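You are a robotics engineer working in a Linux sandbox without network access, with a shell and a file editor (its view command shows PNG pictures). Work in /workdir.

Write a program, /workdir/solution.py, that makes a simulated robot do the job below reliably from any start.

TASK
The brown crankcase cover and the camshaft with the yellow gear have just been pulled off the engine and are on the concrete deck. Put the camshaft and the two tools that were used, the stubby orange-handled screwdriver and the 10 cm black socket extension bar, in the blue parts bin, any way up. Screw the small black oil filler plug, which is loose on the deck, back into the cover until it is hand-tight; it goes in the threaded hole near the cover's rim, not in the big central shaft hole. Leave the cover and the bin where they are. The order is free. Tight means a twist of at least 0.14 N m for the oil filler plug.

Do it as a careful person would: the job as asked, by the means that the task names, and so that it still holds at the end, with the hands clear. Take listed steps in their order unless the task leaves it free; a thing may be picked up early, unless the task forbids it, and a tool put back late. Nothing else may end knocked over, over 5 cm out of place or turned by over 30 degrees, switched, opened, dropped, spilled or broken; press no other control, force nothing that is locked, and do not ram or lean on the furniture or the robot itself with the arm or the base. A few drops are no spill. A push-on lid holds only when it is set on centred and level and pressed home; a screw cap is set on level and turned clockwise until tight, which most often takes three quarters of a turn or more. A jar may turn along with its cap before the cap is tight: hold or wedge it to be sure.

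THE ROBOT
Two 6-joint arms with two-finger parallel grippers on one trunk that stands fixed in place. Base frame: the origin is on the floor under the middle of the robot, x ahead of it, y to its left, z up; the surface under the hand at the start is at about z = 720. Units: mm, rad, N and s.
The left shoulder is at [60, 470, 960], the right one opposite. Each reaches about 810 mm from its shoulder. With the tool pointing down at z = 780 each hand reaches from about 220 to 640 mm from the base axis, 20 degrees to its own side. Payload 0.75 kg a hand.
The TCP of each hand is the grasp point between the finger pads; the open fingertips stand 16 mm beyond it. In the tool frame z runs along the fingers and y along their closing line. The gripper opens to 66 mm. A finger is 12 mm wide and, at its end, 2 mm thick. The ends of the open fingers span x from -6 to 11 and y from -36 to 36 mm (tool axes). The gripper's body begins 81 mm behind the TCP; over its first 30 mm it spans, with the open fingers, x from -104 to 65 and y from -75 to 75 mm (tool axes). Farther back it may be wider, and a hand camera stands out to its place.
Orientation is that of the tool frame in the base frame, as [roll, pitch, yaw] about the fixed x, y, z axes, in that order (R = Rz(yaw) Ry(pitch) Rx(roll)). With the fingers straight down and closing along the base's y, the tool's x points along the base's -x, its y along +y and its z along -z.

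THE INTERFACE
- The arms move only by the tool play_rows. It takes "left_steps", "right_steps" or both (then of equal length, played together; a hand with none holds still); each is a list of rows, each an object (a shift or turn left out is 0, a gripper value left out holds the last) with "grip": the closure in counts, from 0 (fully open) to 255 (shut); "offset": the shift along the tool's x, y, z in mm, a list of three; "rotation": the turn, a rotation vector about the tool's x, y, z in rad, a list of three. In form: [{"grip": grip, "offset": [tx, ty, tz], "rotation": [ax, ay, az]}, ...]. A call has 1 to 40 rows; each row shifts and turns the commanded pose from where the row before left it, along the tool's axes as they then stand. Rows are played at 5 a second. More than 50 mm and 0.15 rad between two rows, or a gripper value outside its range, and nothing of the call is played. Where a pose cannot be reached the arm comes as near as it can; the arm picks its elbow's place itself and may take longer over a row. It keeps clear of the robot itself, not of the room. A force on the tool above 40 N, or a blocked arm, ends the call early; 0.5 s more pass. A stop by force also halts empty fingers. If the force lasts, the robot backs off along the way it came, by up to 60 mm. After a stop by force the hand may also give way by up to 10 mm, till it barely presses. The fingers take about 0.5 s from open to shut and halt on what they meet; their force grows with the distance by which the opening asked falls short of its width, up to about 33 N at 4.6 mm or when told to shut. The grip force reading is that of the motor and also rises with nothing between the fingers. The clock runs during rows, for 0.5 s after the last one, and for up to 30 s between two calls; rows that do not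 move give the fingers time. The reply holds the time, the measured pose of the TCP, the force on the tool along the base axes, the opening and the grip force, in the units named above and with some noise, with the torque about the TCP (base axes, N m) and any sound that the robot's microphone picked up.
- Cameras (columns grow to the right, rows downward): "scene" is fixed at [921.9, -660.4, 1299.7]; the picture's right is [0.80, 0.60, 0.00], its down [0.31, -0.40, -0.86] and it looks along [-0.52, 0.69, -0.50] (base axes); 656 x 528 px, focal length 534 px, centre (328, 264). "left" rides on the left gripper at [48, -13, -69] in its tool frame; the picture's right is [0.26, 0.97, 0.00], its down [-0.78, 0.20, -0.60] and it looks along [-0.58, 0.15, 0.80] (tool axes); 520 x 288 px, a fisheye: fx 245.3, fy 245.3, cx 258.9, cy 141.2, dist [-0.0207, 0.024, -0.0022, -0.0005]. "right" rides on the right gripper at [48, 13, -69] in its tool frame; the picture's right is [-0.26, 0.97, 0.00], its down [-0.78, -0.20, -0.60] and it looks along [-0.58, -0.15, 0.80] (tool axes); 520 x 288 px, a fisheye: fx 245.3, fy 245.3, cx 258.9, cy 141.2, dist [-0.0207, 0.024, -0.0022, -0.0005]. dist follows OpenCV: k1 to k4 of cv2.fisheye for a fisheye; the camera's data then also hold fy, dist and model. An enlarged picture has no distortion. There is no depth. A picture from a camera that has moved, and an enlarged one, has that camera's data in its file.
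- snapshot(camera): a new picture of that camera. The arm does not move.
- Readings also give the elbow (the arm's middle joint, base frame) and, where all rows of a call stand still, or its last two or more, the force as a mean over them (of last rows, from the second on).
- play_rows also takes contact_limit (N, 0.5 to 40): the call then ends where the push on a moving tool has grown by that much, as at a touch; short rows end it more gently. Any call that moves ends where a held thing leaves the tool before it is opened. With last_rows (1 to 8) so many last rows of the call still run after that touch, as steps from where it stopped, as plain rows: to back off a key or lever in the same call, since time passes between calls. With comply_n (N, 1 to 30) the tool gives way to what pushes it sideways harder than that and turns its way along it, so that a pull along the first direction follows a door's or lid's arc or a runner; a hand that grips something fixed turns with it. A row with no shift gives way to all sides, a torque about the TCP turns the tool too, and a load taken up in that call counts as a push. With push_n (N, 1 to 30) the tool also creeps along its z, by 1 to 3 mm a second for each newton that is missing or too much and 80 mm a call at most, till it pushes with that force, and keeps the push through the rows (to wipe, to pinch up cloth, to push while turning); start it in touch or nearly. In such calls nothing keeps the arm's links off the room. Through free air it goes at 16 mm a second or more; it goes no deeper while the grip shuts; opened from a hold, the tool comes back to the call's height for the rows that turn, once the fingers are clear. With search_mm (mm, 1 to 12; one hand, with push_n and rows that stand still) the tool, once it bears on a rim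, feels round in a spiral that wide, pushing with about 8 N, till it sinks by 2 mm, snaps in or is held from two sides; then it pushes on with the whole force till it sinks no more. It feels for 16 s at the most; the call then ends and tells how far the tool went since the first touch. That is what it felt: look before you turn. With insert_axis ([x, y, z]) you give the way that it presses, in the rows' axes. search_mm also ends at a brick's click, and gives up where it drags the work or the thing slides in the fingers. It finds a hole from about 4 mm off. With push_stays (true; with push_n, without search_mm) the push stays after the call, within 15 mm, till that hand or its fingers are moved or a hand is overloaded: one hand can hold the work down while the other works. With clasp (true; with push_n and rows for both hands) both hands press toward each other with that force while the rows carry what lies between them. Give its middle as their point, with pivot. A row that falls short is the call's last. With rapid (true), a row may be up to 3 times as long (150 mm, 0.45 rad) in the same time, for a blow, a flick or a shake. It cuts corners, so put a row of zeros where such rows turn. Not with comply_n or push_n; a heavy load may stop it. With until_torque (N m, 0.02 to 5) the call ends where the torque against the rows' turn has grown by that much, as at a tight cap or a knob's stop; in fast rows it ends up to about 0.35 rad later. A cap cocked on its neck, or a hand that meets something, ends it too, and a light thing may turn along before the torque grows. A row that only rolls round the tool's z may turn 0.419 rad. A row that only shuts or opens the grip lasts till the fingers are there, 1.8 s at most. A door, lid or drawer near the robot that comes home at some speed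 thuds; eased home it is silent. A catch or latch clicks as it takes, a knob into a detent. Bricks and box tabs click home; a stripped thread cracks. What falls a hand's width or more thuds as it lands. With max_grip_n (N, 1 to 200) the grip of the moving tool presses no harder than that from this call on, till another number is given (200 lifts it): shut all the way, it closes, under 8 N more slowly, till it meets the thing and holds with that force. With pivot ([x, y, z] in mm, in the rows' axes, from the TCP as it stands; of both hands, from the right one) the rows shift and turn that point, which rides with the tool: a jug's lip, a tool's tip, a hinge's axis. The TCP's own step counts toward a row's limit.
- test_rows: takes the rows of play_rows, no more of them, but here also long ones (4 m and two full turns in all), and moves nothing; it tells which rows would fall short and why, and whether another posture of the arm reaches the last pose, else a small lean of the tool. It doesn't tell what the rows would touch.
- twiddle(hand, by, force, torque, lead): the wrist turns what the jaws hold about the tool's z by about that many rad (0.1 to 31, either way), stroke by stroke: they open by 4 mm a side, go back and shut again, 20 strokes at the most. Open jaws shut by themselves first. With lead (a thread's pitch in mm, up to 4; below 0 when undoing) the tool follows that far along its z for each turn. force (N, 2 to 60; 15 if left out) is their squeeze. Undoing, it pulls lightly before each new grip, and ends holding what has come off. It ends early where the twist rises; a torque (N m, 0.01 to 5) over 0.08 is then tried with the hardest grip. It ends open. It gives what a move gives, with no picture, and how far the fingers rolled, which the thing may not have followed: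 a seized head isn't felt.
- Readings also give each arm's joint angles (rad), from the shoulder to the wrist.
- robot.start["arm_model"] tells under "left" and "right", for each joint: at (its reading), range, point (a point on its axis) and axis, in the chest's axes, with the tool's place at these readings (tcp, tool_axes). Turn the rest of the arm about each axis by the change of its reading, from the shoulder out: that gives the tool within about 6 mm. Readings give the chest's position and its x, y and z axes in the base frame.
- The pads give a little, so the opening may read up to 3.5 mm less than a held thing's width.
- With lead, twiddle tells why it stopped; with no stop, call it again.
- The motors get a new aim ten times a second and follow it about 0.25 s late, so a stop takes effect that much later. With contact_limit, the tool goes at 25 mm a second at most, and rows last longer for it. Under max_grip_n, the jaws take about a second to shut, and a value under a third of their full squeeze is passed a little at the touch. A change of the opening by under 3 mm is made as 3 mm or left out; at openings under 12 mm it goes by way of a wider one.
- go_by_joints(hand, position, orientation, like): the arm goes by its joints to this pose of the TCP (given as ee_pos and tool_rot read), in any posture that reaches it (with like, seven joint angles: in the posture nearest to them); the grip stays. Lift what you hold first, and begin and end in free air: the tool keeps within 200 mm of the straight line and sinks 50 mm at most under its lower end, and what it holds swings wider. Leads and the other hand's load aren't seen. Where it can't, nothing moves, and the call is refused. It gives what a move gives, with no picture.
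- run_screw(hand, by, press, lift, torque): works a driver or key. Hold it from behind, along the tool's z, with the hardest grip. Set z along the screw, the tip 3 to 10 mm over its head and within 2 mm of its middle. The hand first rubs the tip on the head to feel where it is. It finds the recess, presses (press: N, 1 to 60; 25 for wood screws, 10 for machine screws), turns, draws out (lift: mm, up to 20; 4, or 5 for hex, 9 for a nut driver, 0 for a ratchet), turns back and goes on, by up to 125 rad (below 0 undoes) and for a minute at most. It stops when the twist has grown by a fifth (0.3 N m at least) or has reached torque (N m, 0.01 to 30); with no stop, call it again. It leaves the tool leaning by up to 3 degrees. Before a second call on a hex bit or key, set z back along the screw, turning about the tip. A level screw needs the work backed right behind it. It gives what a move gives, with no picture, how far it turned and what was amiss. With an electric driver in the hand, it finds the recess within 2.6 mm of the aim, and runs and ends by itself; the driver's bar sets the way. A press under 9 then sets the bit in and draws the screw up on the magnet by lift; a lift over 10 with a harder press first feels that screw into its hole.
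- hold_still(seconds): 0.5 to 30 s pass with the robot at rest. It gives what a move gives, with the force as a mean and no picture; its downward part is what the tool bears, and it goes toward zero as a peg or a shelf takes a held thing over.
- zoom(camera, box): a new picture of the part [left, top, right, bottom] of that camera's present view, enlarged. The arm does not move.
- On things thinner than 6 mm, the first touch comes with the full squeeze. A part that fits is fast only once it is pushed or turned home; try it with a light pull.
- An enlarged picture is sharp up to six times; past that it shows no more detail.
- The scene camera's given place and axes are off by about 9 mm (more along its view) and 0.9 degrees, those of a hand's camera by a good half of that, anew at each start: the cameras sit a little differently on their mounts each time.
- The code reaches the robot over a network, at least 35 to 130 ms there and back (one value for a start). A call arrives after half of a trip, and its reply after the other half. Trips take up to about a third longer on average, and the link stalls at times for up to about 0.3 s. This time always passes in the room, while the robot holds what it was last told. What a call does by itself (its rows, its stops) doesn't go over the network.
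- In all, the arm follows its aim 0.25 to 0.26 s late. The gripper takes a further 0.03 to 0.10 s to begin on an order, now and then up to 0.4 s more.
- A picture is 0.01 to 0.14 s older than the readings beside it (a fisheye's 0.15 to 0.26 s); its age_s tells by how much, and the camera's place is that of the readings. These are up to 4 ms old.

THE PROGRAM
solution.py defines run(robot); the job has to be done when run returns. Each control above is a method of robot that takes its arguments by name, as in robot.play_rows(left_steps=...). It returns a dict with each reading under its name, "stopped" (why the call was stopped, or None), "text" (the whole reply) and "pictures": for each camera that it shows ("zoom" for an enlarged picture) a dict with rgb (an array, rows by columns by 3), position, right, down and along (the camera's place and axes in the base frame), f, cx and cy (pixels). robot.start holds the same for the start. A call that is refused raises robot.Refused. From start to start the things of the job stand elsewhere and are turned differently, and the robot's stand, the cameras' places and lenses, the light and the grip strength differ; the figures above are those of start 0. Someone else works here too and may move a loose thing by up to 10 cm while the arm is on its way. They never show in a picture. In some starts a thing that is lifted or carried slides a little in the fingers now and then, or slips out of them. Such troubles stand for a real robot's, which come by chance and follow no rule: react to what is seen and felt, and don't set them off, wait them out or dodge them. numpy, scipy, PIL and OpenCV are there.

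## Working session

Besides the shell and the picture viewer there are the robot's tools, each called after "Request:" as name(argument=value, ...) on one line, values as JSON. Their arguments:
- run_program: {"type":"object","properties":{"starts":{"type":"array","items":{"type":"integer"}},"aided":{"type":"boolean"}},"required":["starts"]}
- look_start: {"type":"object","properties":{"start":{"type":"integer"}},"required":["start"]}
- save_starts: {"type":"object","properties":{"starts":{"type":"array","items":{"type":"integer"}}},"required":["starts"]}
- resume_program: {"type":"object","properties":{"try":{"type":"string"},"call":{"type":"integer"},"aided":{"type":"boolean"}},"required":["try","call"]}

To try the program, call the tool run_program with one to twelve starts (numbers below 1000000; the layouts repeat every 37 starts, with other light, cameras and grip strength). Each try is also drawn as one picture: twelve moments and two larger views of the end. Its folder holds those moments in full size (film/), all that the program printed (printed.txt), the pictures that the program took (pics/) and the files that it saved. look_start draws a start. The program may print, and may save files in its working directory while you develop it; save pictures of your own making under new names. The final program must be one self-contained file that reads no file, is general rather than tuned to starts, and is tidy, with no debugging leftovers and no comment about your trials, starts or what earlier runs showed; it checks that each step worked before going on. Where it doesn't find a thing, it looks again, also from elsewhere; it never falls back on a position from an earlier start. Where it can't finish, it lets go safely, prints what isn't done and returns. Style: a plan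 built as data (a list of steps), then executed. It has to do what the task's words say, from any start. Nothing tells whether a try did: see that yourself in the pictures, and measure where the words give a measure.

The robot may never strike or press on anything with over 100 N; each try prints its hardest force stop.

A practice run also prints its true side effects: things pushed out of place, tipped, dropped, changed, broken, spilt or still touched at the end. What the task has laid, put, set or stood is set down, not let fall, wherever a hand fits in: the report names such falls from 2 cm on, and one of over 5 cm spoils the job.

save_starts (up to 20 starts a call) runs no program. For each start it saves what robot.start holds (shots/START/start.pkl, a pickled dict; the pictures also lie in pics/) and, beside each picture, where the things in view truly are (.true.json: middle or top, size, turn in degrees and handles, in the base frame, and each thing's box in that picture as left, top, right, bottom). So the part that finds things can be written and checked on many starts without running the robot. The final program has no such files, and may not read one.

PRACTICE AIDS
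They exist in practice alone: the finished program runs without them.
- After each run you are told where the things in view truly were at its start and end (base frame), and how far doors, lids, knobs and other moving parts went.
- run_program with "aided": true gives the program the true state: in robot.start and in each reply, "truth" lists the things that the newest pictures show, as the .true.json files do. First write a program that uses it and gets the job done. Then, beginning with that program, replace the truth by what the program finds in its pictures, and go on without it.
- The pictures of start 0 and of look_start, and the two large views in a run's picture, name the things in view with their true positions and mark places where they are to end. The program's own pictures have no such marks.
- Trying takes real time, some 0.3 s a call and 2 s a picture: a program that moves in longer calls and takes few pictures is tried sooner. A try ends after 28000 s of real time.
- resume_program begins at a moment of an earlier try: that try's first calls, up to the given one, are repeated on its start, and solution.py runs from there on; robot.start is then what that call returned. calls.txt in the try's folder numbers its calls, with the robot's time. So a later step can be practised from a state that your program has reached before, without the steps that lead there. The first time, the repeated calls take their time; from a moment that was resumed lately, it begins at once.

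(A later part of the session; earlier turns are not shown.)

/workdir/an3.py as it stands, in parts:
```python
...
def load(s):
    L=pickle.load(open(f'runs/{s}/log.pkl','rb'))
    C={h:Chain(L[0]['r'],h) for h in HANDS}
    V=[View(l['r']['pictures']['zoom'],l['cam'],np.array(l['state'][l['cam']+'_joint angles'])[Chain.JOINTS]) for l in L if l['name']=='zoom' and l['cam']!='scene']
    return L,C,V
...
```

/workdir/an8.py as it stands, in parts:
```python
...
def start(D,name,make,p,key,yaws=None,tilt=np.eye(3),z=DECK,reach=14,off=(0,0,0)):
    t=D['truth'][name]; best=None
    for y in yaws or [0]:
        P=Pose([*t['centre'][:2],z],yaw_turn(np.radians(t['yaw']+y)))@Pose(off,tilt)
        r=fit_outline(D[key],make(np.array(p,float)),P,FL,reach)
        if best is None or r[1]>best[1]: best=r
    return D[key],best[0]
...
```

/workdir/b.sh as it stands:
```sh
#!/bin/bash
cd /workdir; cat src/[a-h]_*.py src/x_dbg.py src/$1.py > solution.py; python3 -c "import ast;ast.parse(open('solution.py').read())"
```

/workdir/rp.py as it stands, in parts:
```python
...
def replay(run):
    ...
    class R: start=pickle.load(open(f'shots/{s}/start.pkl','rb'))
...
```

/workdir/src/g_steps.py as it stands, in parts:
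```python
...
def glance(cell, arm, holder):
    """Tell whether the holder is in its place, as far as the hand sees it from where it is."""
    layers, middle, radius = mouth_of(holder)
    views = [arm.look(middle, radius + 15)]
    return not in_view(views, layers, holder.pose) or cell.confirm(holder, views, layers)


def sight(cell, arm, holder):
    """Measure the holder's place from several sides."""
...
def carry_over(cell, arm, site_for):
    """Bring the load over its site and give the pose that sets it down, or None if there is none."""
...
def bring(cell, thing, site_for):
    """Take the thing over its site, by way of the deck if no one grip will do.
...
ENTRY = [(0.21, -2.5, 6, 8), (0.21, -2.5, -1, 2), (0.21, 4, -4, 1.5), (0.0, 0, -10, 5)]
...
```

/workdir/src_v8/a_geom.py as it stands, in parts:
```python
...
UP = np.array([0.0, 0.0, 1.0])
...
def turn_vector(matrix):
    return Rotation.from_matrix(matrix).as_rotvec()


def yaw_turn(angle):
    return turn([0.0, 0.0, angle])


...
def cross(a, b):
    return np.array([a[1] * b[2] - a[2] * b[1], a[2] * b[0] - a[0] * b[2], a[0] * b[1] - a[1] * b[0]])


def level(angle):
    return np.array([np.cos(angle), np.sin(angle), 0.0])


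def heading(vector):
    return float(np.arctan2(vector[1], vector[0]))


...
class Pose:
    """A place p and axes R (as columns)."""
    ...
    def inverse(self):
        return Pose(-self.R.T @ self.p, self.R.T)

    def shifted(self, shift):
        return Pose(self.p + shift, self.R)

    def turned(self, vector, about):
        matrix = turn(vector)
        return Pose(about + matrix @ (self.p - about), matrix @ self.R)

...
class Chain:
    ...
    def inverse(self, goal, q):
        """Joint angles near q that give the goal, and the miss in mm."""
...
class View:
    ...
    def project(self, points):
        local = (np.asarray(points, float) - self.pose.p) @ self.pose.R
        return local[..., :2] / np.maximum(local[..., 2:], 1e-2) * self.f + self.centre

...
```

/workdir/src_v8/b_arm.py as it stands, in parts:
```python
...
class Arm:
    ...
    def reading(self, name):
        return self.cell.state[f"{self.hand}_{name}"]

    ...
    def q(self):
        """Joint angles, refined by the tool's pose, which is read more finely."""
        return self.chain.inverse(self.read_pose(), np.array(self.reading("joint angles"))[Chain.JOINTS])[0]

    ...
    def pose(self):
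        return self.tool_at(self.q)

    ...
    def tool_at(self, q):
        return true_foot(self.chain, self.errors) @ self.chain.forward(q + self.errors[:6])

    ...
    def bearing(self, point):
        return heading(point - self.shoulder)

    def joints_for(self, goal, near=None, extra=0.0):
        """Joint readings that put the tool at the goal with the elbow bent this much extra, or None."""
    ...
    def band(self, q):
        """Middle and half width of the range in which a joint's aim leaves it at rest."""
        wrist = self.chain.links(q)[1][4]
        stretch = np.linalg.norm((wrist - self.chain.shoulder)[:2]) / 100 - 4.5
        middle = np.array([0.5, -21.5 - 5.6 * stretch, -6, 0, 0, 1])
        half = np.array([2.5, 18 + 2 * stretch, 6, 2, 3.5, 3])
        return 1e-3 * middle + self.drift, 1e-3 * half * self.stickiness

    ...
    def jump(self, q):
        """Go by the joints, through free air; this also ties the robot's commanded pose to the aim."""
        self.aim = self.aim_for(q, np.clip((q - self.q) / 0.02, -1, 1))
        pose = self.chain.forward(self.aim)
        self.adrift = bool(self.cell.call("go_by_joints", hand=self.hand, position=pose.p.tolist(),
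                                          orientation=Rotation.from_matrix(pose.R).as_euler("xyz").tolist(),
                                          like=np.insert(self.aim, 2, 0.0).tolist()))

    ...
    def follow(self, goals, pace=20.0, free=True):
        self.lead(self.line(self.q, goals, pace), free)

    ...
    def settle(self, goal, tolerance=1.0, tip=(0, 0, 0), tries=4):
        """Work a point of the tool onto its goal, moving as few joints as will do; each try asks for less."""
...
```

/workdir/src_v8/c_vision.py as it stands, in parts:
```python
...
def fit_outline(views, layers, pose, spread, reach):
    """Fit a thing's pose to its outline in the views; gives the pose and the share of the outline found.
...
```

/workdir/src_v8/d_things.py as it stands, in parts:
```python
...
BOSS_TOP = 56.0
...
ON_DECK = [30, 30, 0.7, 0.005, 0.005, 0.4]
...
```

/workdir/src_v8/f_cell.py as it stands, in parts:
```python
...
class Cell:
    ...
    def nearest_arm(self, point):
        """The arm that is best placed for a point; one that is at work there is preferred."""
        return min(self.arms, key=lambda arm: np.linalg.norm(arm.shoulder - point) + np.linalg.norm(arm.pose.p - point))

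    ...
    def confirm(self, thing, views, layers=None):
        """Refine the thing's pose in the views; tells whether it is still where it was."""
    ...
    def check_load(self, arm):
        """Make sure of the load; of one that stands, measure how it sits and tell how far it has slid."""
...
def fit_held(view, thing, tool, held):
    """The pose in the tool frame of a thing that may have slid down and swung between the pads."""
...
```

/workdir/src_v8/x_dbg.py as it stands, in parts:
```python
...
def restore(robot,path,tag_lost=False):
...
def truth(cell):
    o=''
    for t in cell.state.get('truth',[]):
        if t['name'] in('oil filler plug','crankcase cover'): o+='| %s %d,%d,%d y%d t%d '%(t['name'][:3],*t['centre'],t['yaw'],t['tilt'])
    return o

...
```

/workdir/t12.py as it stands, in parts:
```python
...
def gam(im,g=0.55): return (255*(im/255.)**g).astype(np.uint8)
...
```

```bash
cd /workdir && cat > src/x_exp18.py <<'E'
import glob,re
def which(robot):
    tub=[t for t in robot.start['truth']]
    best=None
    for d in sorted(glob.glob('/workdir/runs/053_start*')):
        cp=pickle.load(open(d+'/cp_3.pkl','rb'))
        e=abs(cp['start']['pictures']['left']['f']-robot.start['pictures']['left']['f']) if 'left' in robot.start.get('pictures',{}) else 0
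    return None
def run(robot):
    S=open('/workdir/which.txt').read().split()[0]
    cell=restore(robot,f'/workdir/runs/053_start{S}/cp_3.pkl'); plug,cover=cell.things['plug'],cell.things['cover']
    sight(cell,cell.nearest_arm(cover.pose.p),cover)
    arm,place=bring(cell,plug,hole_site)
    for rep,way in enumerate(np.radians([-90,90,-90,90,0,180])):
      try:
        foot,rim=arm.held.p,cover.pose(BOSS_TOP*UP)
        upright=place.turned(cross((place@arm.held).R[:,2],UP),place(foot))
        low=level(heading(place.R[:,2])+way); out=level(arm.bearing(rim)); side=cross(UP,out); B=np.array([out,side,UP])
        def pose_for(tilt,along,up):
            spot=rim+along*low+up*UP
            return upright.shifted(spot-upright(foot)).turned(tilt*cross(UP,low),spot)
        if any(arm.joints_for(pose_for(*s[:3]),extra=-0.1) is None for s in ENTRY): print('way',np.degrees(way),'unreachable'); continue
        print('way',np.degrees(way),'low',B@low,'rim',rim,'held',foot,truth(cell))
        arm.follow([pose_for(*ENTRY[0][:3])],8); arm.settle(pose_for(*ENTRY[0][:3]),1.0,foot)
        for tilt,along,up,pace in ENTRY[1:3]+[(0.21*(1-k),4*(1-k),-4-6*k,5) for k in (0.25,0.5,0.75,1)]:
            g=pose_for(tilt,along,up); arm.follow([g],pace,free=False)
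            print('  %.2f %4.1f %5.1f'%(tilt,along,up),'err',B@(arm.pose(foot)-g(foot)),'rot',np.degrees(B@turn_vector(arm.pose.R@g.R.T)),'F',B@arm.reading('ft_force'),'lag',(1e3*(arm.aim-arm.q-arm.band(arm.q)[0])).round(),truth(cell))
        print('  half',(1e3*arm.band(arm.q)[1]).round())
        arm.follow([g.shifted(32*UP)],pace=5)
      except Trouble as t:
        print('  TROUBLE',str(t)[:60],B@(arm.pose(foot)-rim),B@arm.reading('ft_force')); arm.jump(arm.q); arm.follow([upright.shifted(rim+25*UP-upright(foot))],pace=5)
      cell.check_load(arm); glance(cell,arm,cover)
E
./b.sh x_exp18; echo 1300 > which.txt; grep -rn "open('/workdir" src/x_*.py | head -3
```

```text
src/x_exp14.py:3:    d=pickle.load(open('/workdir/runs/034_start62/cp_1.pkl','rb')); cell.things['bin'].pose=Pose(*d['things']['bin'][0])
src/x_exp18.py:10:    S=open('/workdir/which.txt').read().split()[0]
```

Request:
resume_program(try="053_start1300", call=129, aided=true)

```text
start 1300: the program ran to its end; ended at 357 s after 97 calls; force stops 0; side effects: oil plug is still touched; picture: runs/054_start1300/film.png
truly, at the start (base frame, mm): camshaft middle [356.0, 242.0, 793.0], turned -122.0 degrees; stubby screwdriver middle [332.0, 375.0, 734.0], turned -64.0 degrees; parts bin middle [578.0, 301.0, 782.0], turned -136.0 degrees; extension bar middle [358.0, 35.0, 729.0], turned 83.0 degrees; crankcase cover middle [566.0, 9.0, 748.0], turned -2.0 degrees
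truly, at the end (base frame, mm): camshaft middle [583.0, 285.0, 797.0], turned -60.0 degrees; parts bin top [578.0, 301.0, 724.0], turned -136.0 degrees; stubby screwdriver middle [562.0, 322.0, 738.0], turned 47.0 degrees; parts bin middle [578.0, 301.0, 782.0], turned -136.0 degrees; extension bar middle [533.0, 338.0, 731.0], turned -118.0 degrees; crankcase cover middle [556.0, 2.0, 748.0], turned -1.0 degrees; oil filler plug middle [479.0, -37.0, 817.0], turned 14.0 degrees; plaster flake middle [404.0, 659.0, 721.0], turned -40.0 degrees
cra 559,5,748 y-1 t0 | oil 481,-34,786 y14 t0 
  0.00  0.0 -10.0 err [0.5 1.7 1.6] rot [-0.  -0.1  0.1] F [24.5  2.9 -6.7] lag [ -5. -21.   9.   3.  -6.  -2.] | cra 559,5,748 y-1 t0 | oil 481,-34,786 y14 t0 
  half [ 2. 22.  6.  3.  3.  2.]
way 0.0 low [ 0.8 -0.5  0. ] rim [475.9 -37.5 776.5] held [13.4  0.5 35.5] | cra 558,3,748 y-1 t0 | oil 481,-36,817 y14 t0 
  0.21 -2.5  -1.0 err [ 2.8 -0.3  3.1] rot [ 0.2 -0.6  0.1] F [-6.5  0.5  2.8] lag [ 1. 25.  0. -2. -0.  7.] | cra 558,3,748 y-1 t0 | oil 482,-35,797 y14 t11 
  0.21  4.0  -4.0 err [1.6 1.5 5. ] rot [ 0.  -0.4  0.2] F [-28.3   0.5   5.2] lag [-4. 30. -4. -4.  1.  1.] | cra 558,3,748 y-1 t0 | oil 487,-33,796 y14 t11 
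  0.16  3.0  -5.5 err [3.1 0.2 6.3] rot [-0.  -0.7  0.3] F [29.6  0.5 -2.3] lag [  2. -15.  13.  -3.  -4.   6.] | cra 558,3,748 y-1 t0 | oil 486,-33,795 y14 t8 
  0.10  2.0  -7.0 err [ 4.  -0.4  7.1] rot [-0.2 -0.7  0.4] F [26.6 -0.1 -3.5] lag [  2. -16.  18.  -1.  -7.   8.] | cra 558,3,748 y-1 t0 | oil 485,-34,795 y14 t4 
  0.05  1.0  -8.5 err [ 4.7 -1.1  8.1] rot [-0.  -0.9  0.5] F [22.6  0.8 -1.8] lag [  5. -14.  17.  -6.  -3.  16.] | cra 558,3,748 y-1 t0 | oil 484,-34,795 y14 t1 
  0.00  0.0 -10.0 err [ 5.5 -1.5  9.7] rot [-0.1 -1.3  0.2] F [23.8  0.7 -2. ] lag [ 5. -9. 11.  1.  4.  4.] | cra 558,3,748 y-1 t0 | oil 483,-34,795 y14 t2 
  half [ 2. 22.  8.  3.  4.  1.]
way 180.0 low [-0.8  0.5  0. ] rim [476.  -37.2 776.6] held [13.4  0.6 35.4] | cra 558,3,748 y-1 t0 | oil 479,-37,818 y14 t1 
  0.21 -2.5  -1.0 err [-0.2  0.6 -0.7] rot [0.1 0.1 0.2] F [-8.4 -1.   4.9] lag [ 3. 21.  4. -8. -1.  9.] | cra 558,3,748 y-1 t0 | oil 477,-37,793 y14 t13 
  0.21  4.0  -4.0 err [ 2.5 -2.4  2. ] rot [ 0.2 -0.4  0.1] F [23.1  0.8 -8. ] lag [  9. -20.  10.  -5.   4.   8.] | cra 557,3,748 y-1 t0 | oil 474,-39,793 y14 t13 
  0.16  3.0  -5.5 err [ 1.8 -0.7  1.9] rot [-0.2 -0.4 -0.2] F [-17.   -3.    4.4] lag [-3. 22. -3. 10.  2. -9.] | cra 557,2,748 y-1 t0 | oil 475,-38,791 y14 t11 
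  0.10  2.0  -7.0 err [ 0.9 -0.4  0.4] rot [ 0.1 -0.1 -0.1] F [-18.8  -1.7   3.4] lag [-1. 21. -5. -1.  5.  0.] | cra 557,2,748 y-1 t0 | oil 476,-37,789 y14 t7 
  0.05  1.0  -8.5 err [ 0.   0.1 -0.5] rot [ 0.1 -0.3 -0.2] F [-20.5  -1.    2.3] lag [ -2.  24. -15.   5.  13. -10.] | cra 555,2,748 y-1 t0 | oil 477,-37,786 y13 t0 
  0.00  0.0 -10.0 err [-1.5  1.5  1. ] rot [-0.  -0.2  0.1] F [-26.   -0.6   4.4] lag [ -5.  31. -21.   6.  10.  -8.] | cra 556,3,748 y-1 t0 | oil 477,-37,786 y14 t0 
  half [ 2. 22.  8.  2.  4.  1.]
```

```bash
cd /workdir && cut -c1-190 runs/054_start1300/printed.txt
```

```text
way -90.0 low [-0.6 -0.8  0. ] rim [483.2 -29.3 776.3] held [12.8  0.4 35.1] | cra 566,9,748 y-2 t0 | oil 486,-29,821 y13 t0 
  0.21 -2.5  -1.0 err [-0.2  0.1 -0.1] rot [-0.  -0.1  0. ] F [-4.9 -0.4  4.4] lag [-2. 24. -4.  3.  0. -4.] | cra 566,9,748 y-2 t0 | oil 486,-31,794 y14 t11 
  0.21  4.0  -4.0 err [1.9 3.7 2.5] rot [ 0.2 -0.4  0.3] F [24.8  2.1 -7.3] lag [ -7. -20.  10.  -2.  -1.   1.] | cra 566,9,748 y-2 t0 | oil 487,-33,793 y14 t12 
  0.16  3.0  -5.5 err [1.  2.4 1.4] rot [ 0.1 -0.3  0.2] F [-18.2   0.7   2.5] lag [-1. 25. -8. -4.  7.  2.] | cra 566,9,748 y-2 t0 | oil 486,-32,791 y14 t9 
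  0.10  2.0  -7.0 err [ 0.9  1.8 -0.1] rot [ 0.2  0.1 -0. ] F [-12.9   3.7   1.4] lag [ 1. 19.  2. -9. -3.  5.] | cra 565,8,748 y-1 t0 | oil 487,-31,788 y13 t4 
  0.05  1.0  -8.5 err [-0.4 -0.2 -0.5] rot [0.  0.2 0.1] F [-24.8  -1.8   4.3] lag [ 3. 21. -5. -5. -1.  8.] | cra 565,8,748 y-1 t0 | oil 486,-31,786 y13 t0 
  0.00  0.0 -10.0 err [-1.4 -2.1  0.9] rot [ 0.1  0.2 -0.4] F [-27.7  -2.7   5.5] lag [ 5. 26. -9. -4. -3.  0.] | cra 565,8,748 y-1 t0 | oil 486,-31,786 y13 t0 
  half [ 2. 23.  7.  3.  3.  3.]
way 90.0 low [0.5 0.8 0. ] rim [482.7 -32.1 776.4] held [13.   0.2 35. ] | cra 565,8,748 y-1 t0 | oil 486,-28,816 y14 t0 
  0.21 -2.5  -1.0 err [-0.4 -0.5 -0.2] rot [-0.2 -0.   0.3] F [6.7 1.2 5.8] lag [ 2. 27. -4.  1.  5.  4.] | cra 565,8,748 y-1 t0 | oil 485,-30,793 y14 t13 
  0.21  4.0  -4.0 err [-2.2 -3.3  0.6] rot [-0.3  0.1 -0. ] F [-30.1  -5.3   4. ] lag [  6.  34. -26.   9.   8.   1.] | cra 565,8,748 y-1 t0 | oil 484,-28,791 y14 t13 
  0.16  3.0  -5.5 err [-1.1 -3.   0.2] rot [-0.5  0.3  0. ] F [30.3  3.  -6.2] lag [  0. -23.   5.   8.  -7.   6.] | cra 565,8,748 y-1 t0 | oil 485,-28,789 y14 t10 
  0.10  2.0  -7.0 err [-0.6 -1.9  1.2] rot [-0.1  0.  -0.2] F [24.2  2.1 -5. ] lag [  0. -19.   2.   4.  -3.   2.] | cra 565,8,748 y-1 t0 | oil 486,-29,789 y14 t7 
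  0.05  1.0  -8.5 err [-0.1 -0.  -0.1] rot [-0.  -0.  -0.3] F [26.3  2.7 -6.5] lag [ -3. -23.   6.   4.  -4.  -9.] | cra 564,9,748 y-2 t0 | oil 485,-29,786 y15 t0 
  0.00  0.0 -10.0 err [1.2 1.7 1.3] rot [-0.1 -0.2  0.4] F [23.9  3.2 -6.9] lag [ -5. -22.   9.   3.  -2.   2.] | cra 564,9,748 y-2 t0 | oil 485,-29,786 y14 t0 
  half [ 2. 22.  5.  2.  2.  2.]
way -90.0 low [-0.5 -0.8  0. ] rim [480.6 -32.9 776.4] held [13.2  0.5 35.4] | cra 563,7,748 y-1 t0 | oil 485,-31,816 y14 t0 
  0.21 -2.5  -1.0 err [-1.6 -1.2 -0.2] rot [-0.  -0.  -0.3] F [-7.4 -0.8  5. ] lag [-1. 27. -5.  7.  3. -7.] | cra 563,7,748 y-1 t0 | oil 483,-36,794 y13 t12 
  0.21  4.0  -4.0 err [2.  4.4 0.8] rot [ 0.3 -0.4  0. ] F [12.1  1.9 -0.8] lag [-9.  3.  8.  1.  3. -8.] | cra 562,7,748 y-1 t0 | oil 483,-36,791 y14 t12 
  0.16  3.0  -5.5 err [1.1 3.  1.6] rot [ 0.5 -0.6  0.4] F [-16.6  -0.2   3. ] lag [  1.  27. -12. -15.  15.  12.] | cra 562,6,748 y-1 t0 | oil 483,-36,791 y14 t10 
  0.10  2.0  -7.0 err [0.9 2.1 1. ] rot [ 0.  -0.3  0.3] F [-18.3  -0.5   3.1] lag [-1. 24. -7. -3.  7.  2.] | cra 562,6,748 y-1 t0 | oil 483,-35,789 y14 t6 
  0.05  1.0  -8.5 err [-0.2  0.7  0.3] rot [ 0.  -0.2  0.1] F [-13.9  -0.7   2.1] lag [  1.  26. -12.  -1.   9.  -1.] | cra 562,5,748 y-1 t0 | oil 483,-34,787 y14 t2 
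  0.00  0.0 -10.0 err [-1.8 -1.2  0.7] rot [-0.1 -0.1 -0.3] F [-26.1  -3.3   5.3] lag [  3.  31. -20.   2.   8.  -7.] | cra 561,5,748 y-1 t0 | oil 483,-35,786 y14 t0 
  half [ 2. 22.  5.  3.  2.  2.]
way 90.0 low [0.5 0.8 0. ] rim [478.9 -36.1 776.5] held [13.   0.5 35. ] | cra 561,4,748 y-1 t0 | oil 483,-33,817 y14 t0 
  0.21 -2.5  -1.0 err [0.2 0.7 1.5] rot [ 0.  -0.1  0.5] F [4.6 0.1 4.6] lag [-0. 29. -2. -2.  4.  7.] | cra 561,4,748 y-1 t0 | oil 481,-34,795 y14 t12 
  0.21  4.0  -4.0 err [-1.8 -3.2  1.8] rot [-0.2  0.3  0.1] F [-27.9  -4.5   4.1] lag [  6.  32. -18.   4.   3.   8.] | cra 561,4,748 y-1 t0 | oil 481,-32,793 y14 t13 
  0.16  3.0  -5.5 err [-1.4 -2.8  0.5] rot [-0.3  0.2 -0.3] F [27.4  3.8 -5.6] lag [ -0. -20.   3.   8.  -8.  -1.] | cra 561,4,748 y-1 t0 | oil 481,-33,790 y14 t10 
  0.10  2.0  -7.0 err [-1.  -1.8  0.6] rot [-0.3  0.2 -0. ] F [25.8  2.5 -4.8] lag [ -1. -20.   3.   7.  -6.  -1.] | cra 561,4,748 y-1 t0 | oil 481,-34,788 y14 t7 
  0.05  1.0  -8.5 err [-1.  -0.2  0.2] rot [ 0.2  0.  -0.2] F [26.1  3.  -7.5] lag [ -1. -18.   0.  -1.  -2.  -2.] | cra 559,5,748 y-1 t0 | oil 481,-34,786 y14 t0 
  0.00  0.0 -10.0 err [0.5 1.7 1.6] rot [-0.  -0.1  0.1] F [24.5  2.9 -6.7] lag [ -5. -21.   9.   3.  -6.  -2.] | cra 559,5,748 y-1 t0 | oil 481,-34,786 y14 t0 
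  half [ 2. 22.  6.  3.  3.  2.]
way 0.0 low [ 0.8 -0.5  0. ] rim [475.9 -37.5 776.5] held [13.4  0.5 35.5] | cra 558,3,748 y-1 t0 | oil 481,-36,817 y14 t0 
  0.21 -2.5  -1.0 err [ 2.8 -0.3  3.1] rot [ 0.2 -0.6  0.1] F [-6.5  0.5  2.8] lag [ 1. 25.  0. -2. -0.  7.] | cra 558,3,748 y-1 t0 | oil 482,-35,797 y14 t11 
  0.21  4.0  -4.0 err [1.6 1.5 5. ] rot [ 0.  -0.4  0.2] F [-28.3   0.5   5.2] lag [-4. 30. -4. -4.  1.  1.] | cra 558,3,748 y-1 t0 | oil 487,-33,796 y14 t11 
  0.16  3.0  -5.5 err [3.1 0.2 6.3] rot [-0.  -0.7  0.3] F [29.6  0.5 -2.3] lag [  2. -15.  13.  -3.  -4.   6.] | cra 558,3,748 y-1 t0 | oil 486,-33,795 y14 t8 
  0.10  2.0  -7.0 err [ 4.  -0.4  7.1] rot [-0.2 -0.7  0.4] F [26.6 -0.1 -3.5] lag [  2. -16.  18.  -1.  -7.   8.] | cra 558,3,748 y-1 t0 | oil 485,-34,795 y14 t4 
  0.05  1.0  -8.5 err [ 4.7 -1.1  8.1] rot [-0.  -0.9  0.5] F [22.6  0.8 -1.8] lag [  5. -14.  17.  -6.  -3.  16.] | cra 558,3,748 y-1 t0 | oil 484,-34,795 y14 t1 
  0.00  0.0 -10.0 err [ 5.5 -1.5  9.7] rot [-0.1 -1.3  0.2] F [23.8  0.7 -2. ] lag [ 5. -9. 11.  1.  4.  4.] | cra 558,3,748 y-1 t0 | oil 483,-34,795 y14 t2 
  half [ 2. 22.  8.  3.  4.  1.]
way 180.0 low [-0.8  0.5  0. ] rim [476.  -37.2 776.6] held [13.4  0.6 35.4] | cra 558,3,748 y-1 t0 | oil 479,-37,818 y14 t1 
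  0.21 -2.5  -1.0 err [-0.2  0.6 -0.7] rot [0.1 0.1 0.2] F [-8.4 -1.   4.9] lag [ 3. 21.  4. -8. -1.  9.] | cra 558,3,748 y-1 t0 | oil 477,-37,793 y14 t13 
  0.21  4.0  -4.0 err [ 2.5 -2.4  2. ] rot [ 0.2 -0.4  0.1] F [23.1  0.8 -8. ] lag [  9. -20.  10.  -5.   4.   8.] | cra 557,3,748 y-1 t0 | oil 474,-39,793 y14 t13 
  0.16  3.0  -5.5 err [ 1.8 -0.7  1.9] rot [-0.2 -0.4 -0.2] F [-17.   -3.    4.4] lag [-3. 22. -3. 10.  2. -9.] | cra 557,2,748 y-1 t0 | oil 475,-38,791 y14 t11 
  0.10  2.0  -7.0 err [ 0.9 -0.4  0.4] rot [ 0.1 -0.1 -0.1] F [-18.8  -1.7   3.4] lag [-1. 21. -5. -1.  5.  0.] | cra 557,2,748 y-1 t0 | oil 476,-37,789 y14 t7 
  0.05  1.0  -8.5 err [ 0.   0.1 -0.5] rot [ 0.1 -0.3 -0.2] F [-20.5  -1.    2.3] lag [ -2.  24. -15.   5.  13. -10.] | cra 555,2,748 y-1 t0 | oil 477,-37,786 y13 t0 
  0.00  0.0 -10.0 err [-1.5  1.5  1. ] rot [-0.  -0.2  0.1] F [-26.   -0.6   4.4] lag [ -5.  31. -21.   6.  10.  -8.] | cra 556,3,748 y-1 t0 | oil 477,-37,786 y14 t0 
  half [ 2. 22.  8.  2.  4.  1.]
```

```bash
cd /workdir && sed -n 175,211p runs/052_start1315/calls.txt | tr '\n' ';'; cat > solution.py <<'E'
def run(robot):
    s=robot.start
    print(s['right_ee_pos'],s['right_ft_force'],s['right_grip_width'])
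    for t in s.get('truth',[]):
        if t['name'] in('oil filler plug','crankcase cover'): print({k:v for k,v in t.items() if k not in('size','box')})
    r=robot.snapshot(camera='right')
    for t in r.get('truth',[]):
        if t['name'] in('oil filler plug','crankcase cover'): print({k:v for k,v in t.items() if k not in('size','box')})
E
```

```text
175 341.6 s zoom;176 343.6 s play_rows;177 344.7 s play_rows;178 345.8 s play_rows;179 347.3 s play_rows;180 349.4 s play_rows;181 352.0 s play_rows;182 353.8 s play_rows;183 355.0 s hold_still;184 355.1 s zoom;185 355.2 s zoom;186 357.3 s play_rows;187 358.4 s play_rows;188 360.0 s play_rows;189 361.9 s play_rows;190 364.6 s play_rows;191 366.6 s play_rows;192 367.8 s hold_still;193 367.9 s zoom;194 368.1 s zoom;195 370.1 s play_rows;196 371.1 s play_rows;197 372.8 s play_rows;198 374.8 s play_rows;199 377.5 s play_rows;200 379.3 s play_rows;201 380.4 s hold_still;202 380.5 s zoom;203 380.7 s zoom;204 382.8 s play_rows;205 384.4 s play_rows;206 386.4 s play_rows;207 389.1 s play_rows;208 391.1 s play_rows;209 392.2 s hold_still;210 392.4 s zoom;211 392.5 s zoom;
```

Request:
resume_program(try="052_start1315", call=181, aided=true)

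```text
start 1315: the program ran to its end; ended at 352 s after 1 calls; force stops 1, the hardest at 40 N; side effects: oil plug is still touched; picture: runs/055_start1315/film.png
truly, at the start (base frame, mm): camshaft middle [382.0, 289.0, 793.0], turned 53.0 degrees; parts bin top [566.0, 241.0, 724.0], turned -172.0 degrees; stubby screwdriver middle [235.0, 337.0, 734.0], turned 72.0 degrees; parts bin middle [566.0, 241.0, 782.0], turned -172.0 degrees; extension bar middle [240.0, 187.0, 729.0], turned -148.0 degrees; crankcase cover middle [548.0, -70.0, 748.0], turned -160.0 degrees
truly, at the end (base frame, mm): camshaft middle [561.0, 213.0, 797.0], turned -153.0 degrees; parts bin top [566.0, 241.0, 724.0], turned -172.0 degrees; stubby screwdriver middle [574.0, 269.0, 737.0], turned 25.0 degrees; parts bin middle [566.0, 241.0, 782.0], turned -172.0 degrees; extension bar middle [559.0, 288.0, 733.0], turned -28.0 degrees; crankcase cover middle [550.0, -71.0, 748.0], turned -158.0 degrees; oil filler plug middle [608.0, 0.0, 794.0], turned 40.0 degrees; plaster flake middle [354.0, 659.0, 721.0], turned -40.0 degrees; parts bag middle [876.0, 311.0, 813.0], turned -98.0 degrees
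[607.6, -15.3, 815.8] [-2.8, -3.1, 7.6] 5.8
{'name': 'crankcase cover', 'centre': [550.0, -71.0, 748.0], 'yaw': -158.0, 'tilt': 0, 'foot_top_z': [720.0, 776.0]}
{'name': 'oil filler plug', 'centre': [608.0, 0.0, 794.0], 'yaw': 40.0, 'tilt': 4, 'foot_top_z': [775.0, 814.0]}
{'name': 'crankcase cover', 'centre': [550.0, -71.0, 748.0], 'yaw': -158.0, 'tilt': 0, 'foot_top_z': [720.0, 776.0]}
{'name': 'oil filler plug', 'centre': [608.0, 0.0, 794.0], 'yaw': 40.0, 'tilt': 4, 'foot_top_z': [775.0, 814.0]}
```

Request:
resume_program(try="052_start1315", call=190, aided=true)

```text
start 1315: the program ran to its end; ended at 365 s after 1 calls; force stops 0; side effects: oil plug is still touched; picture: runs/056_start1315/film.png
truly, at the start (base frame, mm): camshaft middle [382.0, 289.0, 793.0], turned 53.0 degrees; parts bin top [566.0, 241.0, 724.0], turned -172.0 degrees; stubby screwdriver middle [235.0, 337.0, 734.0], turned 72.0 degrees; parts bin middle [566.0, 241.0, 782.0], turned -172.0 degrees; extension bar middle [240.0, 187.0, 729.0], turned -148.0 degrees; crankcase cover middle [548.0, -70.0, 748.0], turned -160.0 degrees
truly, at the end (base frame, mm): camshaft middle [561.0, 213.0, 797.0], turned -153.0 degrees; stubby screwdriver middle [574.0, 269.0, 737.0], turned 25.0 degrees; parts bin middle [566.0, 241.0, 782.0], turned -172.0 degrees; crankcase cover middle [550.0, -71.0, 748.0], turned -158.0 degrees; oil filler plug middle [610.0, -2.0, 794.0], turned 40.0 degrees; plaster flake middle [354.0, 659.0, 721.0], turned -40.0 degrees
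[609.6, -16.1, 815.5] [8.8, 7.7, 10.3] 5.8
{'name': 'crankcase cover', 'centre': [550.0, -71.0, 748.0], 'yaw': -158.0, 'tilt': 0, 'foot_top_z': [720.0, 776.0]}
{'name': 'oil filler plug', 'centre': [610.0, -2.0, 794.0], 'yaw': 40.0, 'tilt': 3, 'foot_top_z': [775.0, 814.0]}
{'name': 'crankcase cover', 'centre': [550.0, -71.0, 748.0], 'yaw': -158.0, 'tilt': 0, 'foot_top_z': [720.0, 776.0]}
{'name': 'oil filler plug', 'centre': [610.0, -2.0, 794.0], 'yaw': 40.0, 'tilt': 3, 'foot_top_z': [775.0, 814.0]}
```

```bash
cd /workdir && export OMP_NUM_THREADS=1 OPENBLAS_NUM_THREADS=1 && cat > t60.py <<'E'
exec(open('rp.py').read())
c,V,view,calls=replay('052_start1315'); plug,cover=c.things['plug'],c.things['cover']
np.set_printoptions(precision=1,suppress=True,linewidth=170)
d=pickle.load(open('runs/053_start1315/cp_3.pkl','rb'))
SC=np.array([1e3]*6+[1]*3+[1e3]*2+[1]*3+[1e3]*3)
for a,x in zip(c.arms,d['arms']): print(a.errors*SC); print(x['errors']*SC); x['errors']=a.errors
def conf(ns,hand,o=6):
    vs=[view(n,hand,o) for n in ns]; p,s=fit_outline(vs,cover.layers[:1],cover.pose,np.multiply(ON_DECK,[1,1,1,1,1,0]),5); print(ns,hand,p.p,round(s,2)); return p
cover.pose=conf((129,132,135),'left',19); cover.pose=conf((163,167,171),'right')
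d['things']['cover']=((cover.pose.p,cover.pose.R),False)
a=c.arms[1]; v=view(174,'right',6); tool=a.tool_at(v.q)
plug.pose=Pose(tool([21.7,0.3,29.1]),yaw_turn(heading(tool.R[:,2])))
for _ in range(2):
    held,s=fit_held(v,plug,tool,tool.inverse()@plug.pose); plug.pose=tool@held; print(held.p,held.R[:,2],s)
d['things']['plug']=((plug.pose.p,plug.pose.R),False); d['arms'][1]['load']='plug'; d['arms'][1]['held']=(held.p,held.R); d['calls']=175
pickle.dump(d,open('cp_1315b.pkl','wb')); print(ON_DECK)
E
python3 t60.py
cat > src/x_exp19.py <<'E'
def true_foot_of(cell):
    T={t['name']:t for t in cell.state.get('truth',[])}
    p,c=T.get('oil filler plug'),T.get('crankcase cover')
    if not(p and c): return None
    hole=np.array(c['centre'][:2],float)+yaw_turn(np.radians(c['yaw']))[:2,:2]@(-75.5,-38.4)
    return np.r_[np.array(p['centre'][:2])-hole,p['centre'][2]-18.2-776],p['tilt']
def run(robot):
    cell=restore(robot,'/workdir/cp_1315b.pkl'); plug,cover=cell.things['plug'],cell.things['cover']; arm=cell.arms[1]
    for a in cell.arms: a.aim=a.q
    arm.jump(arm.q); cell.check_load(arm)
    place=carry_over(cell,arm,hole_site)
    for rep,(way,inward) in enumerate([(-90,0),(90,0),(-90,3),(90,3)]):
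      try:
        way=np.radians(way)
        foot,rim=arm.held.p,cover.pose(BOSS_TOP*UP)
        upright=place.turned(cross((place@arm.held).R[:,2],UP),place(foot))
        low=level(heading(place.R[:,2])+way); out=level(arm.bearing(rim)); side=cross(UP,out); B=np.array([out,side,UP])
        def pose_for(tilt,along,up):
            spot=rim+along*low+up*UP-inward*out
            return upright.shifted(spot-upright(foot)).turned(tilt*cross(UP,low),spot)
        def show(tag):
            t=true_foot_of(cell); mid=arm.pose(arm.held([0,0,18.2]))-18.2*UP-rim
            print('  ',tag,'mid',B@mid,'true',t and (B@t[0],t[1]),'F',B@arm.reading('ft_force'))
        print('way',np.degrees(way),'in',inward,'rim',rim,'held',foot,'q2',arm.q[2].round(2)); show('hover')
        arm.follow([pose_for(*ENTRY[0][:3])],8); arm.settle(pose_for(*ENTRY[0][:3]),1.0,foot); show('above')
        for tilt,along,up,pace in ENTRY[1:]:
            g=pose_for(tilt,along,up); arm.follow([g],pace,free=False); show('%.2f %4.1f %5.1f'%(tilt,along,up))
        arm.follow([g.shifted(32*UP)],pace=5)
      except Trouble as t:
        print('  TROUBLE',str(t)[:60]); show('stop'); arm.jump(arm.q); arm.follow([upright.shifted(rim+25*UP-upright(foot))],pace=5)
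      cell.check_load(arm); glance(cell,arm,cover)
E
./b.sh x_exp19
```

```text
[ -2.5   2.2  -4.8  56.3 -17.2 -46.7   3.   -0.4  -0.6  -5.6   0.9  -4.9   4.7  14.8   1.3   2.5   4.3]
[ -2.7   1.2  -3.3  57.1 -18.5 -47.1   3.1  -0.3  -0.3  -5.    0.9  -4.9   4.7  14.9   1.6   2.3   4.2]
[  8.8  -1.3  -1.3 -73.4   6.4  -2.   -3.    0.4   0.   -5.5  -0.2   3.7  -7.1  -0.7  -7.5   6.8   4.5]
[  9.   -1.6  -0.7 -74.    5.6  -1.9  -3.1   0.3   0.7  -5.3   0.5   3.7  -7.3  -0.5  -7.3   6.9   4.5]
(129, 132, 135) left [608.5 -16.4 720.3] 1.0
(163, 167, 171) right [606.6 -14.7 720.7] 1.0
[16.   0.  33.8] [-0.5  0.  -0.9] 0.7468187972147463
[15.8 -0.2 34.4] [-0.5  0.  -0.9] 0.8392013064291584
[30, 30, 0.7, 0.005, 0.005, 0.4]
```

Request:
resume_program(try="052_start1315", call=175, aided=true)

```text
start 1315: the program crashed; ended at 344 s after 3 calls; force stops 1, the hardest at 40 N; side effects: oil plug is still touched; picture: runs/057_start1315/film.png
truly, at the start (base frame, mm): camshaft middle [382.0, 289.0, 793.0], turned 53.0 degrees; parts bin top [566.0, 241.0, 724.0], turned -172.0 degrees; stubby screwdriver middle [235.0, 337.0, 734.0], turned 72.0 degrees; parts bin middle [566.0, 241.0, 782.0], turned -172.0 degrees; extension bar middle [240.0, 187.0, 729.0], turned -148.0 degrees; crankcase cover middle [548.0, -70.0, 748.0], turned -160.0 degrees
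truly, at the end (base frame, mm): camshaft middle [561.0, 213.0, 797.0], turned -153.0 degrees; parts bin top [566.0, 241.0, 724.0], turned -172.0 degrees; stubby screwdriver middle [574.0, 269.0, 737.0], turned 25.0 degrees; parts bin middle [566.0, 241.0, 782.0], turned -172.0 degrees; extension bar middle [559.0, 288.0, 733.0], turned -28.0 degrees; crankcase cover middle [549.0, -72.0, 748.0], turned -158.0 degrees; oil filler plug middle [609.0, 0.0, 817.0], turned 40.0 degrees; plaster flake middle [354.0, 659.0, 721.0], turned -40.0 degrees; parts bag middle [876.0, 311.0, 813.0], turned -98.0 degrees
Traceback (most recent call last):
  File "solution.py", line 1967, in run
    upright=place.turned(cross((place@arm.held).R[:,2],UP),place(foot))
            ^^^^^^^^^^^^
AttributeError: 'NoneType' object has no attribute 'turned'
```

```bash
cd /workdir && cut -c1-190 runs/057_start1315/printed.txt; cat runs/057_start1315/log.txt | grep -v FORCE | cut -c1-150
```

```text
Traceback (most recent call last):
  File "solution.py", line 1967, in run
    upright=place.turned(cross((place@arm.held).R[:,2],UP),place(foot))
            ^^^^^^^^^^^^
AttributeError: 'NoneType' object has no attribute 'turned'
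[178 344s] held plug 0.83 slid 2.6 w 5.8 [17.6  0.1 36.1]
[178 344s] moves plug to [606.6 -14.7 768.4] [] bends [0.6] held [(array([17.6,  0.1, 36.1]), array([-0.5,  0. , -0.9]))]
```

```bash
cd /workdir && export OMP_NUM_THREADS=1 OPENBLAS_NUM_THREADS=1 && sed -n 1,400p src/c_vision.py | sed -n '/^def fit_outline/,/^def search/p'; grep -n "^def " lib.py t12.py; cat > t61.py <<'E'
exec(open('rp.py').read())
c,V,view,calls=replay('052_start1315'); plug,cover=c.things['plug'],c.things['cover']
np.set_printoptions(precision=2,suppress=True,linewidth=170)
a=c.arms[1]
print(c.confirm(plug,[view(140,'right',40)]),plug.pose.p,np.degrees(heading(plug.pose.R[:,0])))
v=view(147,'right',6); tool=a.tool_at(v.q); held=tool.shifted(-30*UP).inverse()@plug.pose; print('init',held.p,held.R[:,2],held.R[:,1])
ims=[]
for n in (147,150,174,184,193,202,210,228):
    v=view(n,'right',6); tool=a.tool_at(v.q); old=held
    held,s=fit_held(v,plug,tool,held); plug.pose=plug.pose@old.inverse()@held
    print(n,held.p,held.R[:,2],held.R[:,1],round(s,2),'foot',tool(held.p),'mid',(tool@held)([0,0,18.2]),'axis',(tool@held).R[:,2])
    im=gam(v.rgb).copy(); k=400/im.shape[0]; im=cv2.resize(im,None,fx=k,fy=k)
    for part in plug.body:
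        px=v.project((tool@held)(part)); px=px[0] if isinstance(px,tuple) else px
        cv2.polylines(im,[cv2.convexHull(((px+.5)*k).astype(np.int32))],True,(0,255,0),1)
    cv2.putText(im,str(n),(4,20),0,0.7,(255,255,0),2); ims.append(cv2.resize(im,(400,400)))
    if n==174: pickle.dump((held.p,held.R,plug.pose.p,plug.pose.R),open('held174.pkl','wb'))
cv2.imwrite('v/a.png',np.vstack([np.hstack(ims[i:i+4]) for i in (0,4)])[...,::-1])
E
python3 t61.py
```

```text
def fit_outline(views, layers, pose, spread, reach):
    """Fit a thing's pose to its outline in the views; gives the pose and the share of the outline found.

    layers: (colour, convex parts) pairs. spread: how far the pose may change, along and about
    the base axes. reach: first search range in mm.
    """
    start, spread, x = pose, np.asarray(spread, float), np.zeros(6)
    reaches = np.geomspace(reach, 1.5, int(np.log(reach) / 0.3) + 2)

    def moved(values):
        return start.turned(values[3:] * spread[3:], start.p).shifted(values[:3] * spread[:3])

    for reach in np.r_[reaches[0], reaches, reaches[-1]]:
        normal, pull = np.eye(6), -x
        trials = [moved(x + 1e-3 * step) for step in np.eye(6)]
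        for view, colour, points, pixels, normals, scale in traces(views, layers, moved(x)):
            offset, strength = edges_near(view, colour, pixels, normals, max(3.5, reach * scale))
            noise = max(0.6, 0.3 * reach * scale)
            J = np.array([((view.project(trial(points)) - pixels) * normals).sum(1) for trial in trials])
            J /= 1e-3 * noise
            weights = min(1, 12 / len(points)) * ramp(strength, 0.1, 0.45) / (1 + (offset / noise) ** 2)
            normal, pull = normal + (J * weights) @ J.T, pull + J @ (weights * offset / noise)
        x = x + np.linalg.solve(normal, pull)
    return moved(x), outline_share(views, layers, moved(x))
lib.py:5:def unplain(d):
lib.py:7:def data(s):
lib.py:23:def show(v,layers,pose,im=None,col=(0,255,0)):
lib.py:30:def bgr(v): return np.ascontiguousarray(v.rgb[...,::-1])
t12.py:2:def cp(run,tag):
t12.py:6:def views(run):
t12.py:8:def arm_of(d,i):
t12.py:12:def gam(im,g=0.55): return (255*(im/255.)**g).astype(np.uint8)
t12.py:13:def crop(v,c,rad,im,n=400):
t12.py:16:def dbg(v,t,pose,g=0.7,n=400):
t12.py:25:def grid(ims,c,f='v/a.png'):
    confirm plug 1.0 [ 0.38  0.17 -0.25]
True [ 548.69 -250.12  719.29] -0.8061883308213507
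init [15.44 -0.1  29.17] [-0.67  0.   -0.75] [0.01 1.   0.  ]
147 [18.68 -0.55 31.2 ] [-0.69  0.01 -0.72] [0. 1. 0.] 1.0 foot [ 547.63 -250.53  745.61] mid [ 548.24 -250.53  763.8 ] axis [0.03 0.   1.  ]
150 [18.92 -0.56 30.96] [-0.7   0.   -0.71] [0. 1. 0.] 1.0 foot [606.66 -13.6  798.05] mid [606.91 -13.41 816.25] axis [0.01 0.01 1.  ]
174 [18.04 -0.31 32.21] [-0.67  0.   -0.74] [0. 1. 0.] 0.91 foot [610.53 -10.55 800.93] mid [609.94 -10.93 819.11] axis [-0.03 -0.02  1.  ]
184 [17.95 -0.15 32.84] [-0.67  0.   -0.74] [ 0.  1. -0.] 1.0 foot [606.53 -13.21 795.56] mid [606.53 -13.24 813.76] axis [ 0. -0.  1.]
193 [17.94 -0.33 33.05] [-0.67  0.   -0.74] [0. 1. 0.] 1.0 foot [610.43 -14.07 797.  ] mid [610.32 -14.   815.2 ] axis [-0.01  0.    1.  ]
202 [17.89 -0.3  33.25] [-0.67  0.   -0.74] [ 0.  1. -0.] 1.0 foot [609.45 -13.9  798.04] mid [609.42 -13.83 816.24] axis [-0.  0.  1.]
210 [17.9  -0.36 33.35] [-0.68 -0.   -0.74] [ 0.  1. -0.] 1.0 foot [611.11 -11.81 800.27] mid [611.06 -11.81 818.47] axis [-0. -0.  1.]
228 [17.47 -0.21 34.99] [-0.65 -0.   -0.76] [ 0.  1. -0.] 1.0 foot [612.74 -10.99 795.36] mid [612.29 -11.27 813.56] axis [-0.02 -0.02  1.  ]
```

View /workdir/v/a.png

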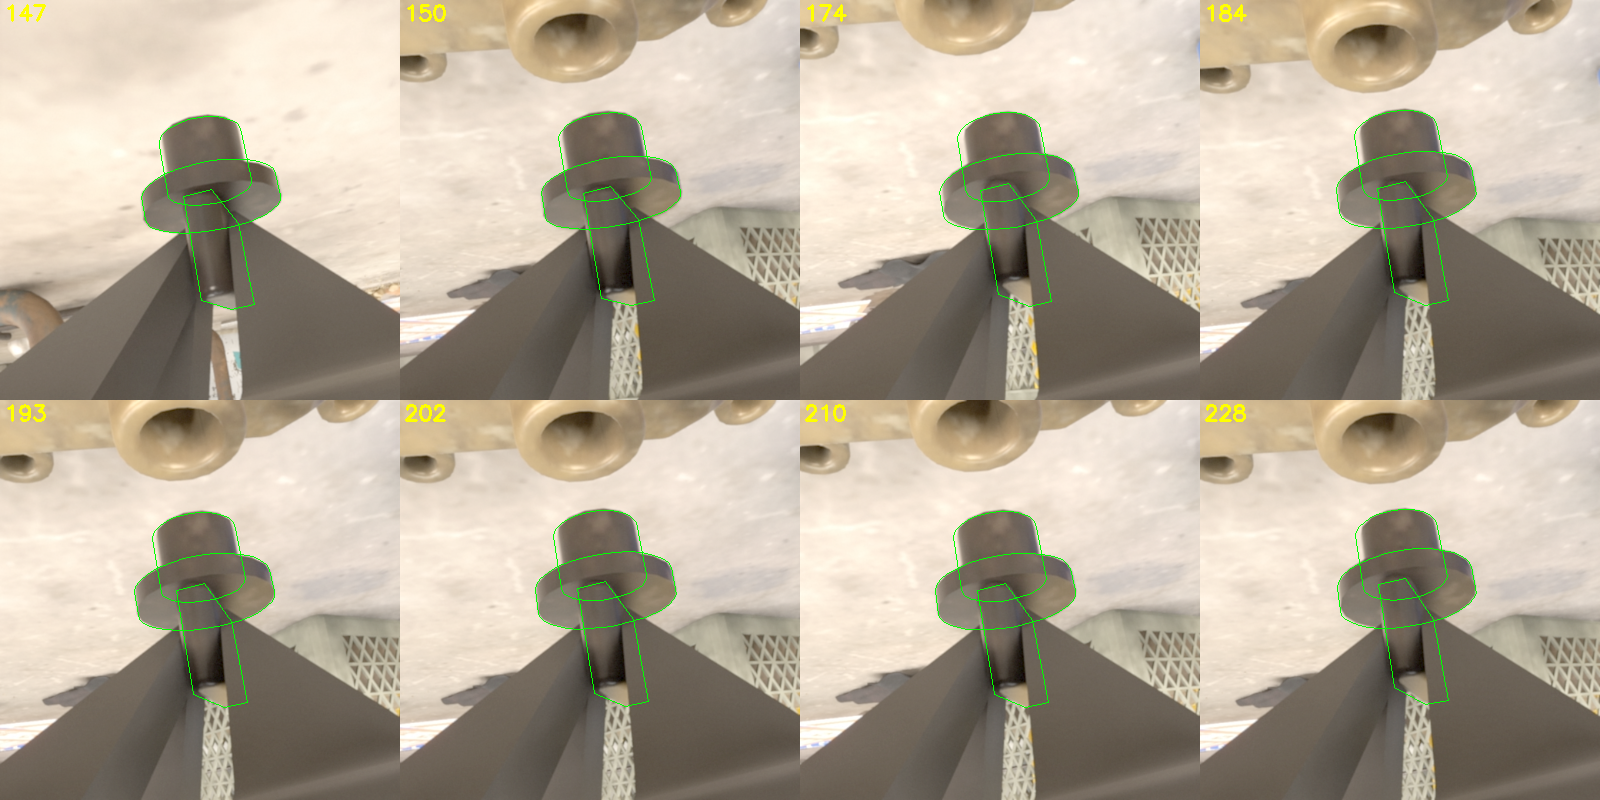

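```bash
cd /workdir && python3 - <<'E'
import pickle
d=pickle.load(open('cp_1315b.pkl','rb')); hp,hR,p,R=pickle.load(open('held174.pkl','rb'))
d['arms'][1]['held']=(hp,hR); d['things']['plug']=((p,R),False); pickle.dump(d,open('cp_1315b.pkl','wb'))
E
./b.sh x_exp19
```

```text
(no output)
```

Request:
resume_program(try="052_start1315", call=175, aided=true)

```text
start 1315: the program ran to its end; ended at 399 s after 44 calls; force stops 1, the hardest at 40 N; side effects: oil plug is still touched; picture: runs/058_start1315/film.png
truly, at the start (base frame, mm): camshaft middle [382.0, 289.0, 793.0], turned 53.0 degrees; parts bin top [566.0, 241.0, 724.0], turned -172.0 degrees; stubby screwdriver middle [235.0, 337.0, 734.0], turned 72.0 degrees; parts bin middle [566.0, 241.0, 782.0], turned -172.0 degrees; extension bar middle [240.0, 187.0, 729.0], turned -148.0 degrees; crankcase cover middle [548.0, -70.0, 748.0], turned -160.0 degrees
truly, at the end (base frame, mm): camshaft middle [561.0, 213.0, 797.0], turned -153.0 degrees; stubby screwdriver middle [574.0, 269.0, 737.0], turned 25.0 degrees; parts bin middle [566.0, 241.0, 782.0], turned -172.0 degrees; crankcase cover middle [542.0, -78.0, 748.0], turned -156.0 degrees; oil filler plug middle [592.0, -11.0, 814.0], turned 40.0 degrees; plaster flake middle [354.0, 659.0, 721.0], turned -40.0 degrees
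way -90.0 in 0 rim [607.  -15.2 776.7] held [19.2  0.5 34.6] q2 0.85
   hover mid [-1.7  1.  18.5] true (array([-0. ,  4.1, 19.8]), 3) F [-3.9  0.1 -7.9]
   above mid [-0.3 -1.8  4.7] true (array([1. , 0.6, 5.8]), 12) F [-30.6   3.9   3.6]
   0.21 -2.5  -1.0 mid [-1.1 -1.2 -1.6] true (array([ 1. ,  0.6, -0.2]), 13) F [-14.5   0.2   6.4]
   0.21  4.0  -4.0 mid [-0.1 -3.6 -3.1] true (array([ 1.9, -1.4, -1.2]), 13) F [-23.6   5.4   4.2]
   0.00  0.0 -10.0 mid [-0.1  1.3 -8.9] true (array([ 3.3,  1.4, -8.2]), 0) F [14.4 -1.   4.3]
way 90.0 in 0 rim [601.1 -18.7 776.8] held [19.5  0.6 35. ] q2 0.82
   hover mid [ 5.3 -0.8 14.8] true (array([ 7.5,  1.8, 15.8]), 1) F [ 5.2 -0.7 -8.5]
   above mid [0.4 2.2 4.6] true (array([3.1, 4.2, 5.8]), 12) F [20.3  1.9 -4.4]
   0.21 -2.5  -1.0 mid [-0.3  2.1 -0. ] true (array([1.6, 4.1, 0.8]), 12) F [-2.7 -0.4  4.3]
   0.21  4.0  -4.0 mid [-0.2  4.2 -2.8] true (array([ 2.2,  6.3, -1.2]), 12) F [-27.1  -4.6   6.5]
  TROUBLE the right arm was stopped: stopped in row 7 (right hand): th
   stop mid [ 0.1  1.2 -6.9] true (array([ 2.5,  2.1, -6.2]), 5) F [16.4  0.3  0. ]
way -90.0 in 3 rim [598.9 -18.2 776.8] held [20.5  0.4 35.4] q2 0.9
   hover mid [ 0.7 -2.2 22.7] true (array([ 2.7,  0.6, 23.8]), 1) F [19.5  0.  -8.1]
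   above mid [-3.4 -1.3  4.9] true (array([-0.9,  1. ,  6.8]), 13) F [ 6.6 -0.2  5.1]
   0.21 -2.5  -1.0 mid [-4.3 -1.5 -0.2] true (array([-2.3,  0.9,  1.8]), 13) F [-22.2   0.5   7.3]
   0.21  4.0  -4.0 mid [-2.2 -5.2  0.1] true (array([-0.5, -3.2,  1.8]), 13) F [-25.6   3.9   7.3]
   0.00  0.0 -10.0 mid [-0.2 -1.8 -1.3] true (array([1.3, 0.5, 0.8]), 2) F [ 0.  -2.   9.1]
way 90.0 in 3 rim [598.8 -18.3 776.9] held [20.7  0.2 35. ] q2 0.97
   hover mid [-3.8  2.9 20.8] true (array([-1.3,  5.3, 22.8]), 1) F [ 2.8 -0.5 -9.8]
   above mid [-3.7  1.5  4.9] true (array([-1.9,  4.5,  6.8]), 12) F [-26.9  -2.7   4.2]
   0.21 -2.5  -1.0 mid [-2.8  2.2 -0.3] true (array([-0.5,  4.6,  1.8]), 12) F [-20.7  -1.5   6. ]
   0.21  4.0  -4.0 mid [-2.3  3.9 -0.1] true (array([-0. ,  6.8,  1.8]), 12) F [-23.4  -5.6   6.7]
   0.00  0.0 -10.0 mid [ 0.   0.1 -1.3] true (array([1.8, 2.7, 0.8]), 2) F [1.9 1.2 7.9]
```

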